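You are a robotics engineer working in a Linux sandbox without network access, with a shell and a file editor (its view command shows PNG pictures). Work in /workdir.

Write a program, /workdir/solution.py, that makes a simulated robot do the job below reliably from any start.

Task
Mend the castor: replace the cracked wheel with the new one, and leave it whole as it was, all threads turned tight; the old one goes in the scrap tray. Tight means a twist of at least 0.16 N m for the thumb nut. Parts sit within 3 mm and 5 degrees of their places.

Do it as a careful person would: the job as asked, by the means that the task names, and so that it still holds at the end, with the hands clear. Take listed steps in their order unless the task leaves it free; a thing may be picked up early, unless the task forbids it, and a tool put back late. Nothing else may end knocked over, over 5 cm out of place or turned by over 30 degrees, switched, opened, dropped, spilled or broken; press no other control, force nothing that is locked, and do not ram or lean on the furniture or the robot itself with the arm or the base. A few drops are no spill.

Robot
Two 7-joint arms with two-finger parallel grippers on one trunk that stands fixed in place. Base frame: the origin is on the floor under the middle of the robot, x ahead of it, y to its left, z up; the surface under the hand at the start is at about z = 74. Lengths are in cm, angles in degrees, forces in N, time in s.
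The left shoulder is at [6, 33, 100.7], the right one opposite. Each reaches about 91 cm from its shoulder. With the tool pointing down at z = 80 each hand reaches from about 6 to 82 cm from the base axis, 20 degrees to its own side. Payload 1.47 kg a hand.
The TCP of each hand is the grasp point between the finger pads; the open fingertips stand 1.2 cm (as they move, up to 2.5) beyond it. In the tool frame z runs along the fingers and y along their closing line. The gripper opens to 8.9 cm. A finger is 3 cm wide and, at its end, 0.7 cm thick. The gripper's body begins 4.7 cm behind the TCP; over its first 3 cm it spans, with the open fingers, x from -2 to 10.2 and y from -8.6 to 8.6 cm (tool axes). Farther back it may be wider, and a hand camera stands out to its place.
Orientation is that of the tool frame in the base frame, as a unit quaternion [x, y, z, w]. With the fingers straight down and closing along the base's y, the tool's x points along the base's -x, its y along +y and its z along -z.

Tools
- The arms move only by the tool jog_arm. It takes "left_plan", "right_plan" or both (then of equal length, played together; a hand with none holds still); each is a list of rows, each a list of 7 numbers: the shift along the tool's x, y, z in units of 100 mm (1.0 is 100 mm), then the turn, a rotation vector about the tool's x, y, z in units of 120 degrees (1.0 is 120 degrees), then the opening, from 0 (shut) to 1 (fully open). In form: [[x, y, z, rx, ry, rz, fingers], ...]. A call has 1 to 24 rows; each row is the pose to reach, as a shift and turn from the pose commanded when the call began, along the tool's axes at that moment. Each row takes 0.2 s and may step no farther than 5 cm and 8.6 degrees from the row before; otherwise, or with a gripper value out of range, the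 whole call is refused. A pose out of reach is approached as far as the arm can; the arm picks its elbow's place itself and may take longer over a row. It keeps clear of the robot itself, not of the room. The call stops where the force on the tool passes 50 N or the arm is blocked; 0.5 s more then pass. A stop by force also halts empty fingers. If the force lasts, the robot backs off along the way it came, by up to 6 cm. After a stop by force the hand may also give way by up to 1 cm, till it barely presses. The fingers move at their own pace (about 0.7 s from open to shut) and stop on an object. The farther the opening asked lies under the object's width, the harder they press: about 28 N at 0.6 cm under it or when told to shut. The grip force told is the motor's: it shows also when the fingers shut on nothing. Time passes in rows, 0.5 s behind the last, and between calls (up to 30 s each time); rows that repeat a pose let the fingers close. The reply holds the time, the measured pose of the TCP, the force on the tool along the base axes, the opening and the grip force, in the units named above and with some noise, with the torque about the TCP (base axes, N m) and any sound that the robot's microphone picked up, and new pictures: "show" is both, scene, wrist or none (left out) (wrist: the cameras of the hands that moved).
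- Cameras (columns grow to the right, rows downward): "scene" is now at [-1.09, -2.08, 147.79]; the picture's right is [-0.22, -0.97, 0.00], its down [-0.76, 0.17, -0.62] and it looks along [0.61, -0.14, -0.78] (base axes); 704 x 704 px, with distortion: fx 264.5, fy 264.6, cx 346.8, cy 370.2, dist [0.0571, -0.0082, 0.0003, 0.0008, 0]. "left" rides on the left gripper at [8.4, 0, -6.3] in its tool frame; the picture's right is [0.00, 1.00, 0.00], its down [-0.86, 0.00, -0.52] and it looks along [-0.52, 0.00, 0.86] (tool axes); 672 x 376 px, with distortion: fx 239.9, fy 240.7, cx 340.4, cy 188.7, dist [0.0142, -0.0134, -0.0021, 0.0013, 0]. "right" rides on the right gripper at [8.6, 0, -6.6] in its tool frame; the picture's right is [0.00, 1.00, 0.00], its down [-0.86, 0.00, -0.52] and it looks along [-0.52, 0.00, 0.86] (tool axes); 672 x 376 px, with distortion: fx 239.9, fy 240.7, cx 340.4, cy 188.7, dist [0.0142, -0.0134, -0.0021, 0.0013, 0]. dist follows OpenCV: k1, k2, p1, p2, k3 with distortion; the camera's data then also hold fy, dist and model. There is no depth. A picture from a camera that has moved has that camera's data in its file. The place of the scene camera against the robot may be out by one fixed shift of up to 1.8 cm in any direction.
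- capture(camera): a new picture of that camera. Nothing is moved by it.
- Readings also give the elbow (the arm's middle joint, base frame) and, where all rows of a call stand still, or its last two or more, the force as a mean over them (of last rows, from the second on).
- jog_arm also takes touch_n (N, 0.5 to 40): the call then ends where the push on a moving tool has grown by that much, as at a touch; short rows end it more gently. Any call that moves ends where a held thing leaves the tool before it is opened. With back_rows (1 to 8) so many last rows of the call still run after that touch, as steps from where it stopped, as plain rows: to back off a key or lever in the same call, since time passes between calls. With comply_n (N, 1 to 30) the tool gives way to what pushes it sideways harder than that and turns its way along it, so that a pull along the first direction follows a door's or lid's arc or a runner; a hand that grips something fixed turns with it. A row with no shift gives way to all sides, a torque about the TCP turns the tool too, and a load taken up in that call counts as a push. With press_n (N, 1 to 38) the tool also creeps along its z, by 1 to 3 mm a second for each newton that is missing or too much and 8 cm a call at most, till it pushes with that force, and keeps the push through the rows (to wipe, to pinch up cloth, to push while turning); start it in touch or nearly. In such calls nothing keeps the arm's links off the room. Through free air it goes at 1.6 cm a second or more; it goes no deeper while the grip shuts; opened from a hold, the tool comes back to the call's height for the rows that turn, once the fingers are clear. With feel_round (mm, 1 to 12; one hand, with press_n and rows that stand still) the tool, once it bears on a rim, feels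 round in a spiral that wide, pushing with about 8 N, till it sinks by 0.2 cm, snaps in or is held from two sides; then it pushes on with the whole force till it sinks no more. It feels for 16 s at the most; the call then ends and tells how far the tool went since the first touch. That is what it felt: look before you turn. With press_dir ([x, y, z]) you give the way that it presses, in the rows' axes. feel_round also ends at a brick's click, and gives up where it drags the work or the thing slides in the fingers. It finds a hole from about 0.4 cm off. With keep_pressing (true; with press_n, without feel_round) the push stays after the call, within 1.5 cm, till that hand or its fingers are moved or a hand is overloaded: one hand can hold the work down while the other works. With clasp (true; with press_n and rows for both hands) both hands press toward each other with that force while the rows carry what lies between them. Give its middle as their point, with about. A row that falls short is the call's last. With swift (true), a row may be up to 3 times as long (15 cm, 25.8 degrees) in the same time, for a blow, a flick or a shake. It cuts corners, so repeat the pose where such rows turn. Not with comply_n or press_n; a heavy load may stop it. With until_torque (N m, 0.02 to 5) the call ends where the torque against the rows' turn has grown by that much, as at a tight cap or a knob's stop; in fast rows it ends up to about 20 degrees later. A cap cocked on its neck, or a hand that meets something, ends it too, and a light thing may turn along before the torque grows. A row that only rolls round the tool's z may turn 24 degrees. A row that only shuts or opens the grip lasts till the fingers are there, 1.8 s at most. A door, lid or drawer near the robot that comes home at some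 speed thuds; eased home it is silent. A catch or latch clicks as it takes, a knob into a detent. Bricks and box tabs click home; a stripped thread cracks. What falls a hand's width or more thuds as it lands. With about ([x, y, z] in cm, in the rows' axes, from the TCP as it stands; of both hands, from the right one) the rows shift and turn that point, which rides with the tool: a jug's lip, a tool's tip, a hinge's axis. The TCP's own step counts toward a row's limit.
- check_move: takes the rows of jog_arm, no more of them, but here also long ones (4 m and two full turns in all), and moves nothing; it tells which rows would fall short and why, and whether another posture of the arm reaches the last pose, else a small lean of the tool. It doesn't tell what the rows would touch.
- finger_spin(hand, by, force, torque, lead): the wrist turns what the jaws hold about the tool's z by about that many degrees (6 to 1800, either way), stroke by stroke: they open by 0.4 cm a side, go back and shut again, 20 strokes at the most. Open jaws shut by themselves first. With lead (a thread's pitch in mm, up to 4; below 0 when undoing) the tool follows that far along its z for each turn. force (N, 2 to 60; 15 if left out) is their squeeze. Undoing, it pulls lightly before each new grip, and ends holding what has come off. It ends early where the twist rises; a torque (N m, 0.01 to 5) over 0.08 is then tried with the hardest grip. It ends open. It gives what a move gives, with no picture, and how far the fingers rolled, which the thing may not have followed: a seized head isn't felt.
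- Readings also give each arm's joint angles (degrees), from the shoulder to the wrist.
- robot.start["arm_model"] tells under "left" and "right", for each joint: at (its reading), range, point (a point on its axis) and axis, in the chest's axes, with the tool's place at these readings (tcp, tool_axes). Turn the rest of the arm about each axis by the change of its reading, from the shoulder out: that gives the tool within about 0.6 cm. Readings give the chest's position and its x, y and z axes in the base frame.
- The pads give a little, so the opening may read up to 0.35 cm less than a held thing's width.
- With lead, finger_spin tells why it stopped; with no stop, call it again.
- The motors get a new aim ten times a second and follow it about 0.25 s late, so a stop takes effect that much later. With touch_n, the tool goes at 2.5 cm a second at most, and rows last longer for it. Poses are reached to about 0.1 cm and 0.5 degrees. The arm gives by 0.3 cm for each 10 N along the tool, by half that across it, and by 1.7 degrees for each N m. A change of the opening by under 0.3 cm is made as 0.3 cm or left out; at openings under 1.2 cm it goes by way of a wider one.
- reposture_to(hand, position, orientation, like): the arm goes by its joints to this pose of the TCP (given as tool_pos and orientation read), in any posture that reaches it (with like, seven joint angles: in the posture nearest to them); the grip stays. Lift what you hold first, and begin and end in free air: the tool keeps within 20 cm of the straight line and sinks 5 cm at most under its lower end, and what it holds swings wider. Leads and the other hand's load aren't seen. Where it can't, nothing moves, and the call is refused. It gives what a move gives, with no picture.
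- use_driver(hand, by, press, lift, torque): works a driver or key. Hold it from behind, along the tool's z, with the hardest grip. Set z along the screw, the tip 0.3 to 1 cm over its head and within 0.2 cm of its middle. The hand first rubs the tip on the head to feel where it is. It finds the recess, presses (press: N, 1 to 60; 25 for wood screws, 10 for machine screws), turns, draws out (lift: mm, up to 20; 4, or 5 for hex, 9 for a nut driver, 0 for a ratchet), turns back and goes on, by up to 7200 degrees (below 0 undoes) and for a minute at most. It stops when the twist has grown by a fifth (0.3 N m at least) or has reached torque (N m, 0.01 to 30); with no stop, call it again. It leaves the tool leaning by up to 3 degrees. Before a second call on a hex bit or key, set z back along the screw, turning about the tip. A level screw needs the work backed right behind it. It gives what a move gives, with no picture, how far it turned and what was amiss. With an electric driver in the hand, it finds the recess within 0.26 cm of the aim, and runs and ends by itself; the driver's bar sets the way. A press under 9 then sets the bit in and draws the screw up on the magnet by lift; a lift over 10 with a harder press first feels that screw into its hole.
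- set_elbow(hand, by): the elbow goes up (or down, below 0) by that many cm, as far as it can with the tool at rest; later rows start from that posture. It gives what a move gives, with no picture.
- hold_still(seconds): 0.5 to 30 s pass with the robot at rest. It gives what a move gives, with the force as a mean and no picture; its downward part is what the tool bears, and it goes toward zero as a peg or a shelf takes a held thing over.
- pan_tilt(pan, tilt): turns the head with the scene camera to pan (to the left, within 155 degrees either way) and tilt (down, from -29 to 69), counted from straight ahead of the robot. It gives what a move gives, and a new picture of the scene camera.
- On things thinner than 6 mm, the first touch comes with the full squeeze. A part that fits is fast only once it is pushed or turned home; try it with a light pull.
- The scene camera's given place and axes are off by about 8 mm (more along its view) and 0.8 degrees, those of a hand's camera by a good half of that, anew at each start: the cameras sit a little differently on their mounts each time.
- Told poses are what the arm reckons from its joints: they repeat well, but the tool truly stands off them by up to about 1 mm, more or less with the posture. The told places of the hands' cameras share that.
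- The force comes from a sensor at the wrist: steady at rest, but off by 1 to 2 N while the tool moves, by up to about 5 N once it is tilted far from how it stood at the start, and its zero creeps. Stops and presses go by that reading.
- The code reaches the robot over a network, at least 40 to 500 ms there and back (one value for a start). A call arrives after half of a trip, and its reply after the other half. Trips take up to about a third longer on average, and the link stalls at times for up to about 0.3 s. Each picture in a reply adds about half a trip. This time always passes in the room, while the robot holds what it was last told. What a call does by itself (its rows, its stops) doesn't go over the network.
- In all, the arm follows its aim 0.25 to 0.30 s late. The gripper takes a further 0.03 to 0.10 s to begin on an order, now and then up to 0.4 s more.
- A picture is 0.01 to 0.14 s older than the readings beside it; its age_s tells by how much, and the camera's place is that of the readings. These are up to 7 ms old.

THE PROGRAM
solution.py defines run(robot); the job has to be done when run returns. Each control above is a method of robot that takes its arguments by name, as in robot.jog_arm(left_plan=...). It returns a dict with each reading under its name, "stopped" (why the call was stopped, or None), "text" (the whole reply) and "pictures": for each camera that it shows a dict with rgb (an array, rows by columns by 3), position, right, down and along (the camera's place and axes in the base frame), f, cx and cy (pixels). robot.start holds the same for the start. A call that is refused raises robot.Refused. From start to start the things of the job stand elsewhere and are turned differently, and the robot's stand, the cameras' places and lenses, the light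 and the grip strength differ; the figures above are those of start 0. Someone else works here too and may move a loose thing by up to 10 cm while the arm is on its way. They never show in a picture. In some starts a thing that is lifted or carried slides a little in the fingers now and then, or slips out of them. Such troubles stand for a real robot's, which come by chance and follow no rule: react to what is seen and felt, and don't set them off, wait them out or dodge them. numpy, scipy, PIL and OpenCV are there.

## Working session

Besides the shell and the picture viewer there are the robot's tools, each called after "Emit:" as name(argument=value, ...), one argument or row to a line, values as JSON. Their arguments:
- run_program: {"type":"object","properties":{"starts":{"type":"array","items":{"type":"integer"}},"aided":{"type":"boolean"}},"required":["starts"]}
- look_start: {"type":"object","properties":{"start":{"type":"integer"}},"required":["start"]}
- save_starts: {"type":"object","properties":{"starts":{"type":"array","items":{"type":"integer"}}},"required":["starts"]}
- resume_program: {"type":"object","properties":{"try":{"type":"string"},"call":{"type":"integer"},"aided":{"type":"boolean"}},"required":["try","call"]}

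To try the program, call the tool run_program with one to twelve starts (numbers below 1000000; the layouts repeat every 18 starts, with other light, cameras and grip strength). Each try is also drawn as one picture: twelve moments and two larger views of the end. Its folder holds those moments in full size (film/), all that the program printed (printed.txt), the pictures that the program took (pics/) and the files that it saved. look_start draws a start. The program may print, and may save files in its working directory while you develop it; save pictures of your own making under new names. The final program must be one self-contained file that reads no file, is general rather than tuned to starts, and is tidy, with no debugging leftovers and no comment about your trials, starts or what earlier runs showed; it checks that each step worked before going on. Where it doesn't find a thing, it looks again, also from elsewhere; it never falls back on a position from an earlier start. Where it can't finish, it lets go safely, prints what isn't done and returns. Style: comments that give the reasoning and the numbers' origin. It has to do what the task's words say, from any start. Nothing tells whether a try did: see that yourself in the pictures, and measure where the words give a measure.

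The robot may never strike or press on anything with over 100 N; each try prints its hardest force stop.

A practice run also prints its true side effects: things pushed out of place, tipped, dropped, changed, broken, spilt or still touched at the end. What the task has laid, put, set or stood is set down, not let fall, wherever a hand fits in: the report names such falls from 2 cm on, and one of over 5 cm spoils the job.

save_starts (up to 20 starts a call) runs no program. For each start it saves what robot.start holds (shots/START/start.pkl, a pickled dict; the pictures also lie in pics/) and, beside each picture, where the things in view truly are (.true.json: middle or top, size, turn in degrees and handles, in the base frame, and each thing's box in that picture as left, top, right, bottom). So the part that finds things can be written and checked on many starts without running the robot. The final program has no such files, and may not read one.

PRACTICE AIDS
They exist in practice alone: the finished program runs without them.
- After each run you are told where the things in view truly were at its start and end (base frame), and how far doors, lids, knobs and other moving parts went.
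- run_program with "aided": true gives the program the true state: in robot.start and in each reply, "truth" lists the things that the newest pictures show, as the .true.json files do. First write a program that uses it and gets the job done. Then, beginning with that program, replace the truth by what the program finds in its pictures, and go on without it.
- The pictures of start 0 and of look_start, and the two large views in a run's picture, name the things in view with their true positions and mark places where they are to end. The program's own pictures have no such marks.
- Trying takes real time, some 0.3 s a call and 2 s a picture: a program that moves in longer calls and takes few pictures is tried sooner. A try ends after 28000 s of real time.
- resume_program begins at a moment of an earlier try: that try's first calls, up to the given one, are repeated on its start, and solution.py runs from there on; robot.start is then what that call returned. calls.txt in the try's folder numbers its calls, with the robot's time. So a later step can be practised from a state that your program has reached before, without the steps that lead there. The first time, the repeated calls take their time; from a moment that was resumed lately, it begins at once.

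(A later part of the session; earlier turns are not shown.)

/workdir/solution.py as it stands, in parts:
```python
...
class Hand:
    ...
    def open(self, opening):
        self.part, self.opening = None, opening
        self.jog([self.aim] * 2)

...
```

View /workdir/dev/m_3008.png

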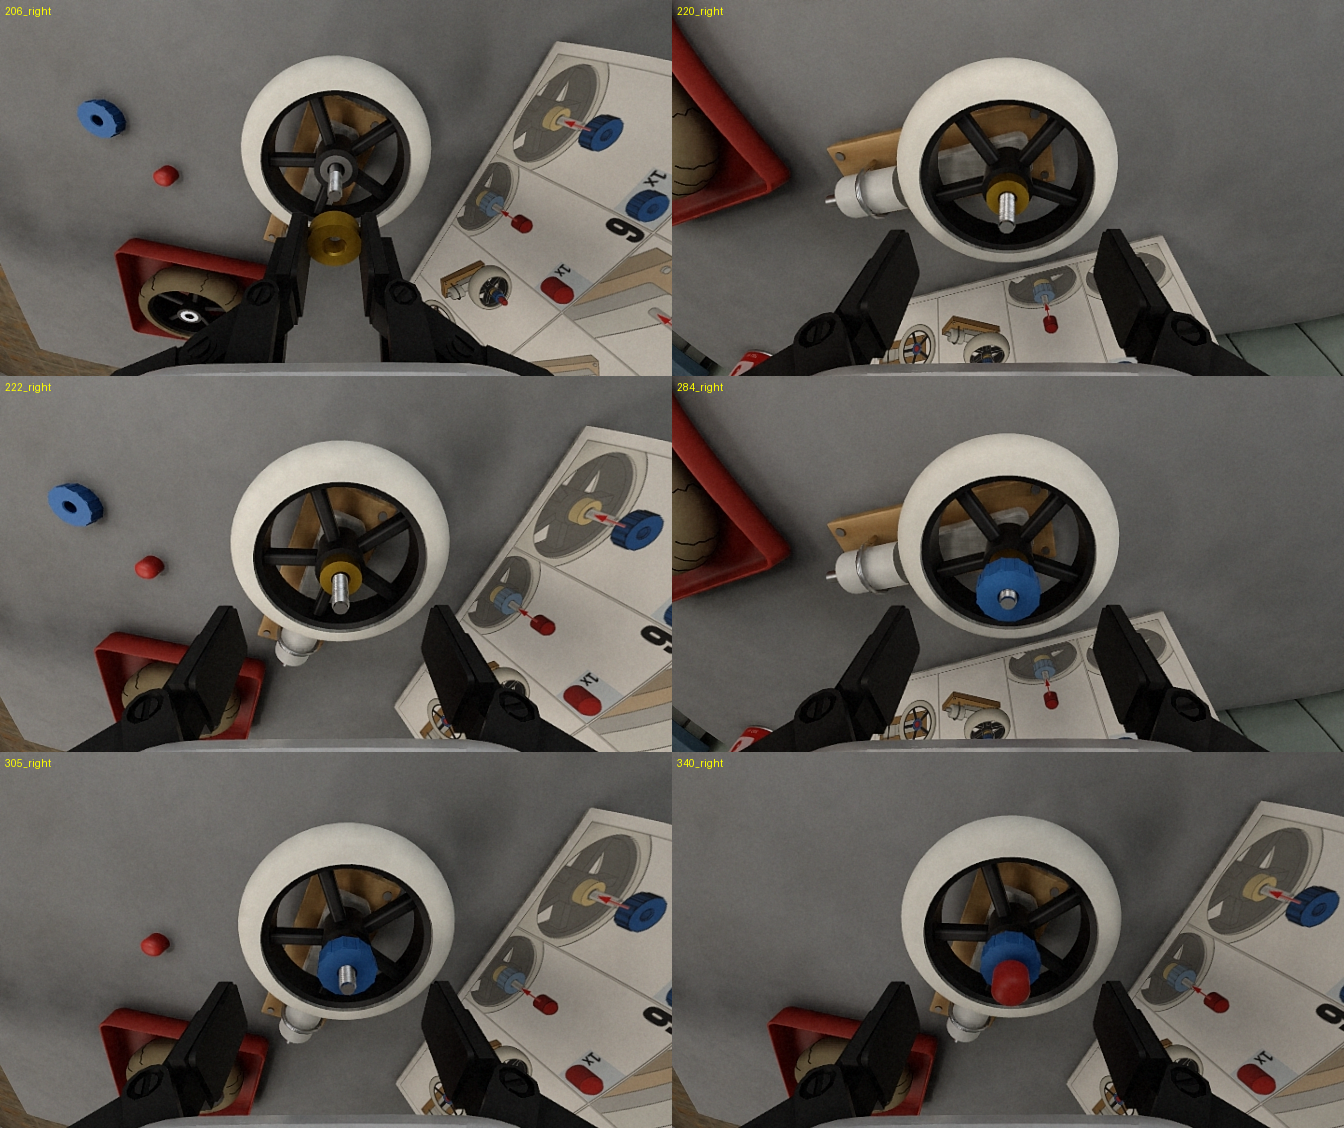

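Emit:
run_program(
  starts=[3012,3013,3014,3015,3016,3017,3018,3019,3020,3021,3022,3023],
  aided=false,
)

```text
start 3012: the program ran to its end; ended at 865 s after 300 calls; force stops 0; side effects: none; picture: runs/040_start3012/film.png
truly, at the start (base frame, cm): new wheel middle [64.4, 33.8, 75.9], turned -23.0 degrees; brass collar middle [66.0, -5.0, 83.1], turned -90.0 degrees; thumb nut middle [66.0, -5.0, 84.4], turned -90.0 degrees; axle cap middle [66.0, -5.0, 86.5], turned -90.0 degrees; cracked wheel middle [66.0, -5.0, 80.7], turned -90.0 degrees; scrap tray top [63.0, -36.2, 74.4], turned -110.0 degrees
truly, at the end (base frame, cm): axle spacer middle [66.0, -5.0, 78.2], turned -90.0 degrees; new wheel middle [66.0, -5.0, 80.7], turned -82.0 degrees; thumb nut middle [66.0, -5.0, 84.4], turned -81.0 degrees; axle cap middle [66.0, -5.0, 86.6], turned -89.0 degrees; cracked wheel middle [63.0, -36.1, 76.3], turned -118.0 degrees; scrap tray top [63.0, -36.2, 74.4], turned -110.0 degrees; scrap tray middle [63.0, -36.2, 75.5], turned -110.0 degrees
Done: the castor is mended and the cracked wheel is in the tray.

start 3013: the program ran to its end; ended at 919 s after 326 calls; force stops 0; side effects: none; picture: runs/040_start3013/film.png
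truly, at the start (base frame, cm): new wheel middle [61.4, 28.7, 75.9], turned 76.0 degrees; brass collar middle [66.0, 10.0, 83.1], turned -90.0 degrees; thumb nut middle [66.0, 10.0, 84.4], turned -90.0 degrees; axle cap middle [66.0, 10.0, 86.5], turned -90.0 degrees; cracked wheel middle [66.0, 10.0, 80.7], turned -90.0 degrees; scrap tray top [61.0, -24.1, 74.4], turned -82.0 degrees; scrap tray middle [61.0, -24.1, 75.5], turned -82.0 degrees
truly, at the end (base frame, cm): new wheel middle [66.1, 10.0, 80.7], turned 61.0 degrees; brass collar middle [66.0, 10.0, 83.1], turned -84.0 degrees; thumb nut middle [66.0, 10.0, 84.4], turned 86.0 degrees; axle cap middle [66.0, 10.0, 86.5], turned -89.0 degrees; cracked wheel middle [61.0, -24.1, 76.3], turned -141.0 degrees; scrap tray top [61.0, -24.1, 74.4], turned -82.0 degrees; scrap tray middle [61.0, -24.1, 75.5], turned -82.0 degrees
Setback: the new wheel has left the fingers.
Done: the castor is mended and the cracked wheel is in the tray.

start 3014: the program ran to its end; ended at 986 s after 353 calls; force stops 0; side effects: none; picture: runs/040_start3014/film.png
truly, at the start (base frame, cm): new wheel middle [66.7, 27.9, 75.9], turned 61.0 degrees; brass collar middle [61.0, 0.0, 83.1], turned -90.0 degrees; thumb nut middle [61.0, 0.0, 84.4], turned -90.0 degrees; axle cap middle [61.0, 0.0, 86.5], turned -90.0 degrees; cracked wheel middle [61.0, 0.0, 80.7], turned -90.0 degrees; scrap tray top [58.6, -36.0, 74.4], turned -61.0 degrees; scrap tray middle [58.6, -36.0, 75.5], turned -61.0 degrees
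truly, at the end (base frame, cm): new wheel middle [61.0, 0.0, 80.7], turned 35.0 degrees; brass collar middle [61.0, -0.1, 83.1], turned -86.0 degrees; thumb nut middle [61.0, 0.0, 84.4], turned -87.0 degrees; axle cap middle [61.0, 0.0, 86.5], turned -90.0 degrees; cracked wheel middle [58.6, -35.9, 76.3], turned -156.0 degrees; scrap tray top [58.6, -36.0, 74.4], turned -61.0 degrees; scrap tray middle [58.6, -36.0, 75.5], turned -61.0 degrees; lid middle [93.0, -56.0, 89.3], turned -105.0 degrees
Setback: the thumb nut has left the fingers.
Setback: the cracked wheel has left the fingers.
Setback: the fingers shut to 0.0 cm, not on the thumb nut.
Done: the castor is mended and the cracked wheel is in the tray.

start 3015: the program ran to its end; ended at 870 s after 300 calls; force stops 0; side effects: none; picture: runs/040_start3015/film.png
truly, at the start (base frame, cm): new wheel middle [61.1, 28.6, 75.9], turned 81.0 degrees; brass collar middle [61.0, 0.0, 83.1], turned -90.0 degrees; thumb nut middle [61.0, 0.0, 84.4], turned -90.0 degrees; axle cap middle [61.0, 0.0, 86.5], turned -90.0 degrees; cracked wheel middle [61.0, 0.0, 80.7], turned -90.0 degrees; scrap tray top [51.9, -28.2, 74.4], turned -112.0 degrees; scrap tray middle [51.9, -28.2, 75.5], turned -112.0 degrees
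truly, at the end (base frame, cm): axle spacer middle [61.0, 0.0, 78.2], turned -88.0 degrees; new wheel middle [61.0, 0.0, 80.7], turned 28.0 degrees; brass collar middle [61.0, 0.0, 83.1], turned -94.0 degrees; thumb nut middle [61.0, 0.0, 84.4], turned -81.0 degrees; axle cap middle [61.0, 0.0, 86.5], turned -90.0 degrees; cracked wheel middle [51.9, -28.1, 76.3], turned -115.0 degrees; scrap tray top [51.9, -28.2, 74.4], turned -112.0 degrees; scrap tray middle [51.9, -28.2, 75.5], turned -112.0 degrees; lid middle [93.0, -56.0, 89.3], turned -105.0 degrees
Done: the castor is mended and the cracked wheel is in the tray.

start 3016: the program ran to its end; ended at 922 s after 321 calls; force stops 0; side effects: none; picture: runs/040_start3016/film.png
truly, at the start (base frame, cm): new wheel middle [65.4, 24.7, 75.9], turned 81.0 degrees; brass collar middle [61.0, 0.0, 83.1], turned -90.0 degrees; thumb nut middle [61.0, 0.0, 84.4], turned -90.0 degrees; axle cap middle [61.0, 0.0, 86.5], turned -90.0 degrees; cracked wheel middle [61.0, 0.0, 80.7], turned -90.0 degrees; scrap tray top [54.0, -33.4, 74.4], turned -77.0 degrees
truly, at the end (base frame, cm): axle spacer middle [61.0, 0.0, 78.2], turned -90.0 degrees; new wheel middle [61.0, 0.0, 80.7], turned 25.0 degrees; brass collar middle [61.0, 0.0, 83.1], turned -92.0 degrees; thumb nut middle [61.0, 0.0, 84.4], turned -79.0 degrees; axle cap middle [61.0, 0.0, 86.5], turned -91.0 degrees; cracked wheel middle [54.0, -33.4, 76.3], turned -122.0 degrees; scrap tray top [54.0, -33.4, 74.4], turned -77.0 degrees; scrap tray middle [54.0, -33.4, 75.5], turned -77.0 degrees; lid middle [93.0, -56.0, 89.3], turned -105.0 degrees
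Setback: the fingers met something on their way to the new wheel.
Done: the castor is mended and the cracked wheel is in the tray.

start 3017: the program ran to its end; ended at 944 s after 301 calls; force stops 0; side effects: none; picture: runs/040_start3017/film.png
truly, at the start (base frame, cm): new wheel middle [66.2, 28.2, 75.9], turned 14.0 degrees; brass collar middle [71.0, 10.0, 83.1], turned -90.0 degrees; thumb nut middle [71.0, 10.0, 84.4], turned -90.0 degrees; axle cap middle [71.0, 10.0, 86.5], turned -90.0 degrees; cracked wheel middle [71.0, 10.0, 80.7], turned -90.0 degrees; scrap tray top [59.5, -24.1, 74.4], turned -77.0 degrees; scrap tray middle [59.5, -24.1, 75.5], turned -77.0 degrees
truly, at the end (base frame, cm): new wheel middle [71.0, 10.0, 80.7], turned -1.0 degrees; brass collar middle [71.0, 10.0, 83.1], turned -90.0 degrees; thumb nut middle [71.0, 10.0, 84.4], turned 168.0 degrees; axle cap middle [71.0, 10.0, 86.6], turned -89.0 degrees; cracked wheel middle [59.5, -24.0, 76.3], turned -136.0 degrees; scrap tray top [59.5, -24.1, 74.4], turned -77.0 degrees; scrap tray middle [59.5, -24.1, 75.5], turned -77.0 degrees
Setback: the thumb nut has left the fingers.
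Done: the castor is mended and the cracked wheel is in the tray.

start 3018: the program ran to its end; ended at 971 s after 304 calls; force stops 0; side effects: none; picture: runs/040_start3018/film.png
truly, at the start (base frame, cm): new wheel middle [62.4, 27.4, 75.9], turned 179.0 degrees; brass collar middle [66.0, 5.0, 83.1], turned -90.0 degrees; thumb nut middle [66.0, 5.0, 84.4], turned -90.0 degrees; axle cap middle [66.0, 5.0, 86.5], turned -90.0 degrees; cracked wheel middle [66.0, 5.0, 80.7], turned -90.0 degrees; scrap tray top [53.0, -23.7, 74.4], turned -60.0 degrees; scrap tray middle [53.0, -23.7, 75.5], turned -60.0 degrees
truly, at the end (base frame, cm): new wheel middle [66.0, 4.9, 80.7], turned 160.0 degrees; brass collar middle [66.0, 5.0, 83.1], turned -88.0 degrees; thumb nut middle [66.0, 5.0, 84.4], turned 88.0 degrees; axle cap middle [66.0, 5.0, 86.5], turned -91.0 degrees; cracked wheel middle [53.0, -23.6, 76.3], turned -136.0 degrees; scrap tray top [53.0, -23.7, 74.4], turned -60.0 degrees; scrap tray middle [53.0, -23.7, 75.5], turned -60.0 degrees
Done: the castor is mended and the cracked wheel is in the tray.

start 3019: the program ran to its end; ended at 961 s after 351 calls; force stops 0; side effects: none; picture: runs/040_start3019/film.png
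truly, at the start (base frame, cm): new wheel middle [52.0, 25.5, 75.9], turned -15.0 degrees; brass collar middle [61.0, 10.0, 83.1], turned -90.0 degrees; thumb nut middle [61.0, 10.0, 84.4], turned -90.0 degrees; axle cap middle [61.0, 10.0, 86.5], turned -90.0 degrees; cracked wheel middle [61.0, 10.0, 80.7], turned -90.0 degrees; scrap tray top [57.2, -19.5, 74.4], turned -84.0 degrees
truly, at the end (base frame, cm): new wheel middle [61.0, 10.0, 80.7], turned -31.0 degrees; brass collar middle [61.0, 10.0, 83.1], turned -149.0 degrees; thumb nut middle [61.0, 10.0, 84.4], turned 73.0 degrees; axle cap middle [61.0, 10.0, 86.5], turned -92.0 degrees; cracked wheel middle [57.2, -19.4, 76.3], turned -145.0 degrees; scrap tray top [57.3, -19.5, 74.4], turned -84.0 degrees; lid middle [93.0, -46.0, 89.3], turned -105.0 degrees; scrap tray middle [57.3, -19.5, 75.5], turned -84.0 degrees
Setback: the collar has left the fingers.
Setback: the fingers shut to 0.0 cm, not on the cap.
Done: the castor is mended and the cracked wheel is in the tray.

start 3020: the program ran to its end; ended at 938 s after 304 calls; force stops 0; side effects: none; picture: runs/040_start3020/film.png
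truly, at the start (base frame, cm): new wheel middle [55.4, 27.7, 75.9], turned 167.0 degrees; brass collar middle [61.0, 5.0, 83.1], turned -90.0 degrees; thumb nut middle [61.0, 5.0, 84.4], turned -90.0 degrees; axle cap middle [61.0, 5.0, 86.5], turned -90.0 degrees; cracked wheel middle [61.0, 5.0, 80.7], turned -90.0 degrees; scrap tray top [53.7, -29.1, 74.4], turned -72.0 degrees; scrap tray middle [53.7, -29.1, 75.5], turned -72.0 degrees
truly, at the end (base frame, cm): new wheel middle [61.0, 5.0, 80.7], turned 145.0 degrees; brass collar middle [61.0, 5.0, 83.1], turned -82.0 degrees; thumb nut middle [61.0, 5.0, 84.4], turned 95.0 degrees; axle cap middle [61.0, 5.0, 86.5], turned -90.0 degrees; cracked wheel middle [53.6, -29.1, 76.3], turned -151.0 degrees; scrap tray top [53.7, -29.1, 74.4], turned -72.0 degrees; scrap tray middle [53.7, -29.1, 75.5], turned -72.0 degrees; lid middle [93.0, -51.0, 89.3], turned -105.0 degrees
Done: the castor is mended and the cracked wheel is in the tray.

start 3021: the program ran to its end; ended at 928 s after 302 calls; force stops 0; side effects: none; picture: runs/040_start3021/film.png
truly, at the start (base frame, cm): new wheel middle [51.3, 25.0, 75.9], turned -89.0 degrees; brass collar middle [71.0, 10.0, 83.1], turned -90.0 degrees; thumb nut middle [71.0, 10.0, 84.4], turned -90.0 degrees; axle cap middle [71.0, 10.0, 86.5], turned -90.0 degrees; cracked wheel middle [71.0, 10.0, 80.7], turned -90.0 degrees; scrap tray top [69.5, -23.4, 74.4], turned -119.0 degrees
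truly, at the end (base frame, cm): new wheel middle [71.0, 10.0, 80.7], turned -98.0 degrees; brass collar middle [71.0, 10.0, 83.1], turned -106.0 degrees; thumb nut middle [71.0, 10.0, 84.4], turned 86.0 degrees; axle cap middle [71.0, 10.0, 86.6], turned -91.0 degrees; cracked wheel middle [69.5, -23.4, 76.3], turned -137.0 degrees; scrap tray top [69.5, -23.4, 74.4], turned -119.0 degrees; scrap tray middle [69.5, -23.4, 75.5], turned -119.0 degrees
Done: the castor is mended and the cracked wheel is in the tray.

start 3022: the program ran to its end; ended at 1009 s after 352 calls; force stops 0; side effects: none; picture: runs/040_start3022/film.png
truly, at the start (base frame, cm): new wheel middle [58.0, 24.5, 75.9], turned -115.0 degrees; brass collar middle [66.0, 5.0, 83.1], turned -90.0 degrees; thumb nut middle [66.0, 5.0, 84.4], turned -90.0 degrees; axle cap middle [66.0, 5.0, 86.5], turned -90.0 degrees; cracked wheel middle [66.0, 5.0, 80.7], turned -90.0 degrees; scrap tray top [76.5, -25.6, 74.4], turned -117.0 degrees
truly, at the end (base frame, cm): new wheel middle [66.0, 4.9, 80.7], turned -129.0 degrees; brass collar middle [66.0, 4.9, 83.1], turned -86.0 degrees; thumb nut middle [66.0, 5.0, 84.4], turned 96.0 degrees; axle cap middle [66.0, 5.0, 86.6], turned -90.0 degrees; cracked wheel middle [76.4, -25.5, 76.3], turned 122.0 degrees; scrap tray top [76.5, -25.6, 74.4], turned -117.0 degrees
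Setback: the new wheel has left the fingers.
Setback: the fingers shut to 0.0 cm, not on the cap.
Done: the castor is mended and the cracked wheel is in the tray.

start 3023: the program ran to its end; ended at 960 s after 324 calls; force stops 0; side effects: none; picture: runs/040_start3023/film.png
truly, at the start (base frame, cm): new wheel middle [58.3, 21.4, 75.9], turned -103.0 degrees; brass collar middle [66.0, 0.0, 83.1], turned -90.0 degrees; thumb nut middle [66.0, 0.0, 84.4], turned -90.0 degrees; axle cap middle [66.0, 0.0, 86.5], turned -90.0 degrees; cracked wheel middle [66.0, 0.0, 80.7], turned -90.0 degrees; scrap tray top [63.9, -36.0, 74.4], turned -90.0 degrees; scrap tray middle [63.9, -36.0, 75.5], turned -90.0 degrees
truly, at the end (base frame, cm): new wheel middle [66.0, 0.0, 80.7], turned -132.0 degrees; brass collar middle [66.0, -0.1, 83.1], turned -89.0 degrees; thumb nut middle [66.0, 0.0, 84.4], turned 160.0 degrees; axle cap middle [66.0, -0.1, 86.6], turned -89.0 degrees; cracked wheel middle [63.9, -35.9, 76.3], turned -152.0 degrees; scrap tray top [63.9, -36.0, 74.4], turned -90.0 degrees; scrap tray middle [63.9, -36.0, 75.5], turned -90.0 degrees
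Setback: the thumb nut has left the fingers.
Setback: the new wheel has left the fingers.
Done: the castor is mended and the cracked wheel is in the tray.
```

```bash
cd /workdir && python3 -c "
from PIL import Image, ImageDraw
import glob,os
fs=sorted(f for f in glob.glob('runs/040_start3012/pics/*.png') if 'scene' not in f)
fs=fs[-32:]
W=Image.new('RGB',(336*4,188*8))
for i,f in enumerate(fs):
    im=Image.open(f).convert('RGB').resize((336,188))
    ImageDraw.Draw(im).text((3,3),os.path.basename(f),fill=(255,255,0))
    W.paste(im,((i%4)*336,(i//4)*188))
W.save('dev/m_3012.png')
"; grep -h Setback runs/039_*/printed.txt runs/040_*/printed.txt | sed 's/to [0-9.]* cm/to X cm/' | sort | uniq -c; md5sum solution.py runs/040_start3012/solution.py
```

```text
      1 Setback: the cap has left the fingers.
      2 Setback: the collar has left the fingers.
      1 Setback: the cracked wheel has left the fingers.
      1 Setback: the fingers met something on their way to the new wheel.
      2 Setback: the fingers shut to X cm, not on the cap.
      1 Setback: the fingers shut to X cm, not on the cracked wheel.
      1 Setback: the fingers shut to X cm, not on the thumb nut.
      3 Setback: the new wheel has left the fingers.
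      4 Setback: the thumb nut has left the fingers.
2be10490660829ca982ed6e58df53bae  solution.py
2be10490660829ca982ed6e58df53bae  runs/040_start3012/solution.py
```

View /workdir/dev/m_3012.png

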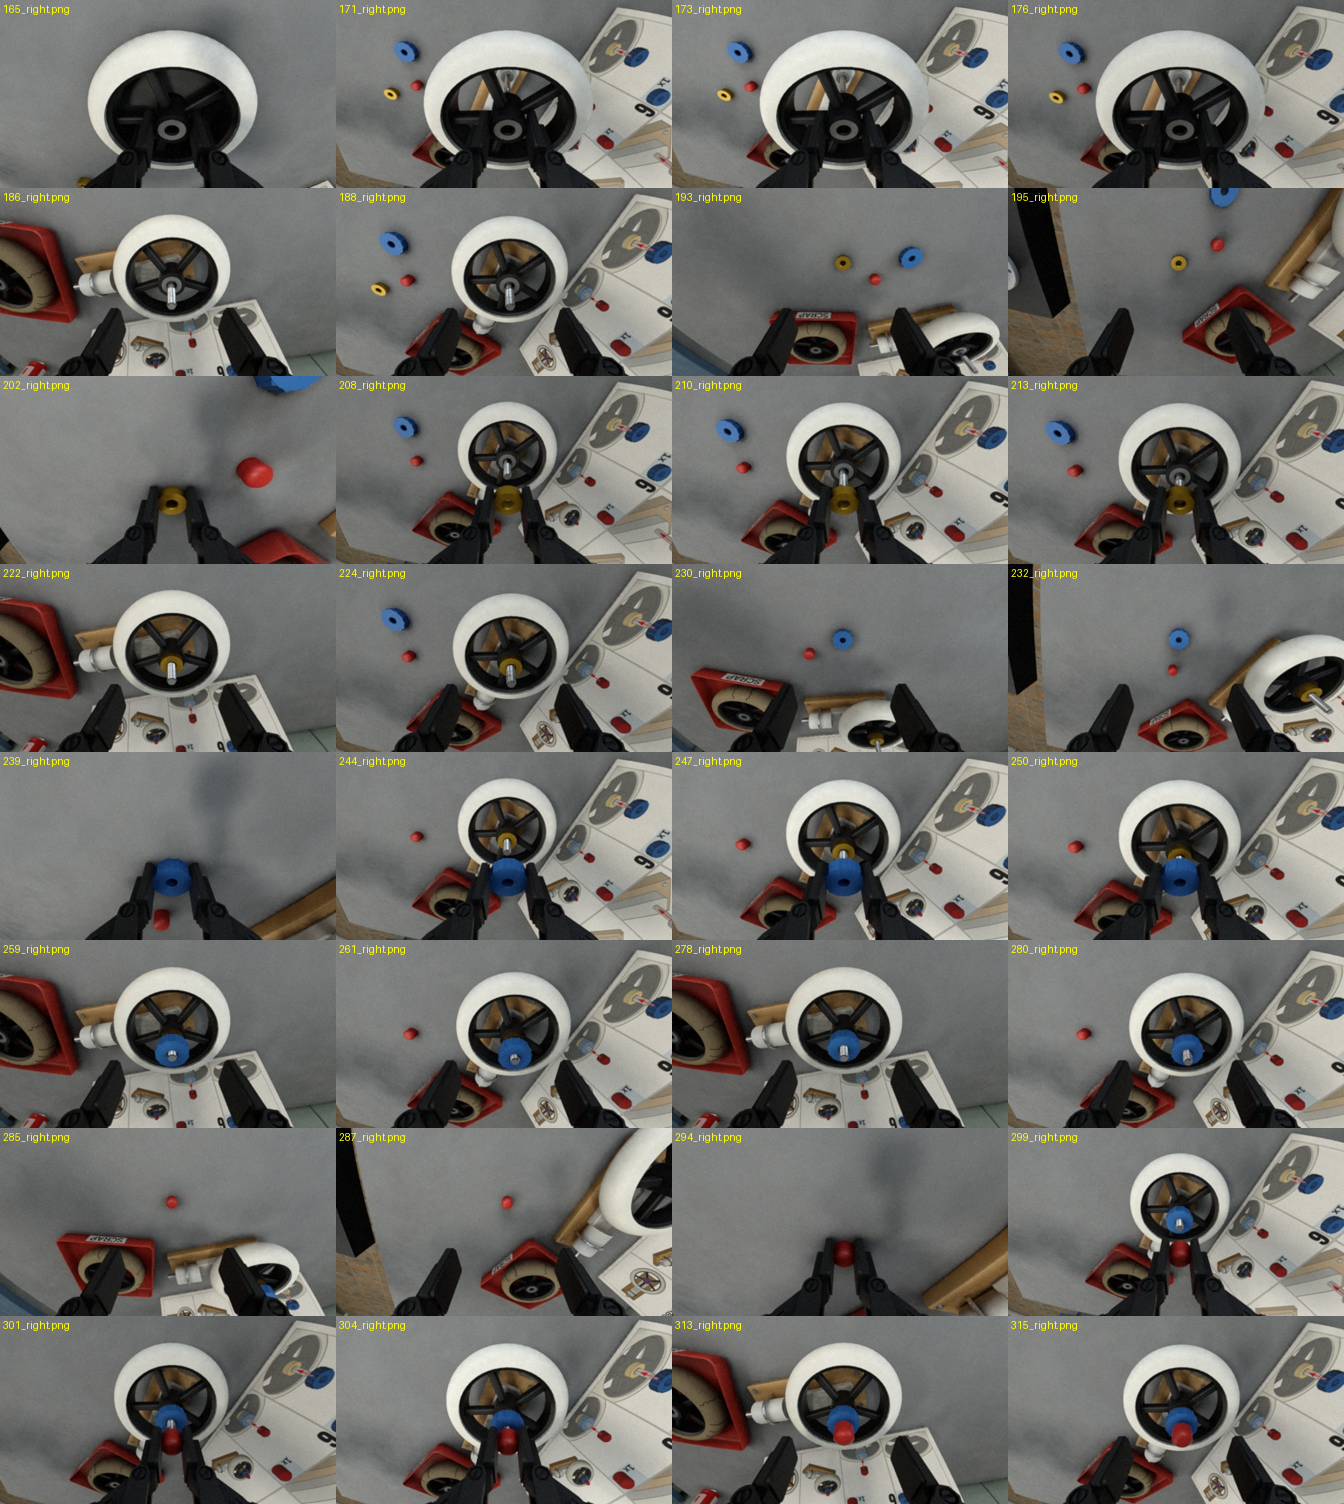

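View /workdir/runs/040_start3014/film.png

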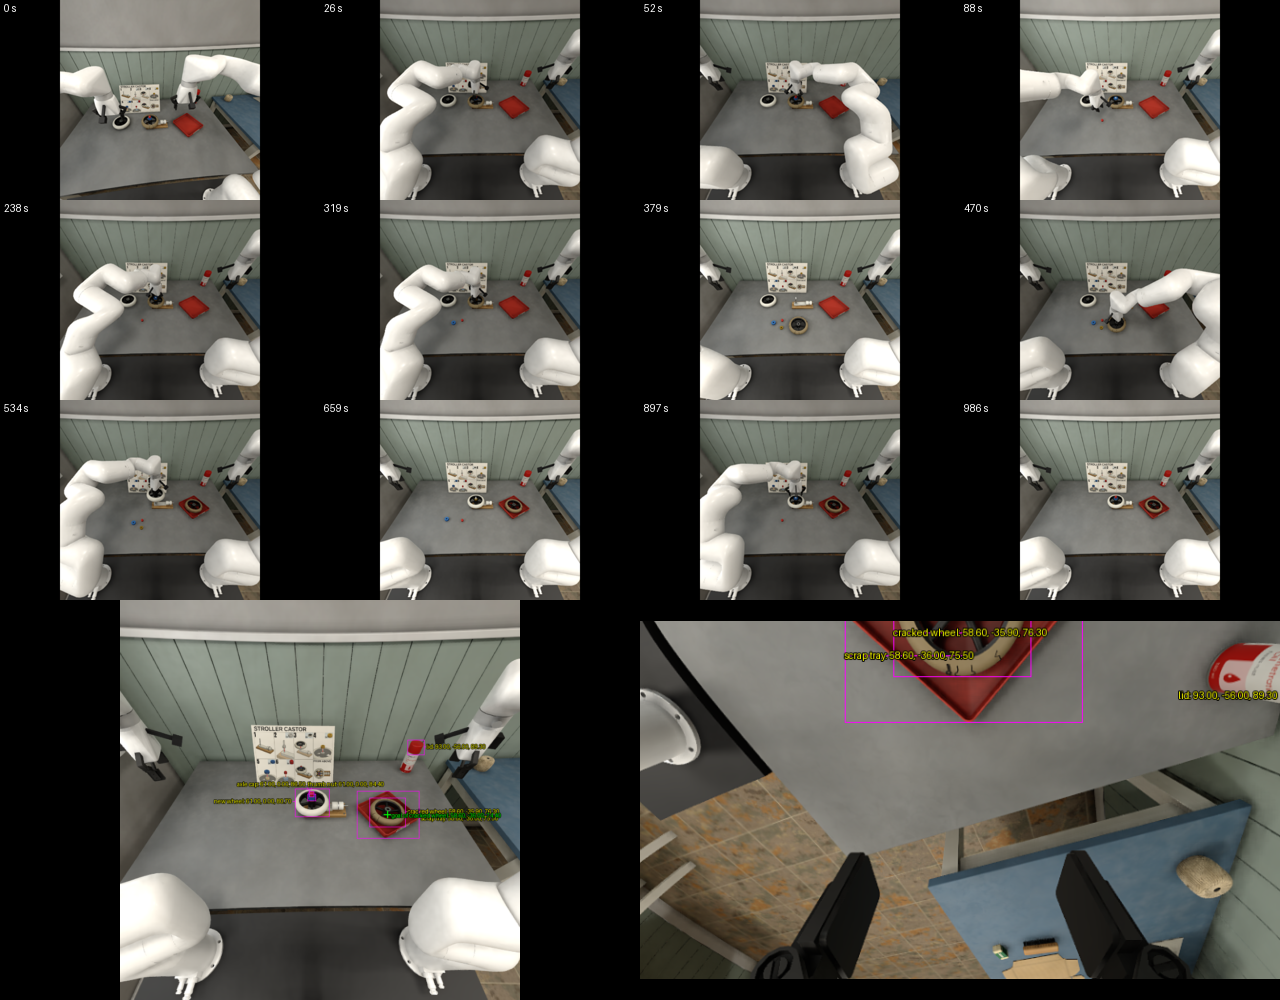

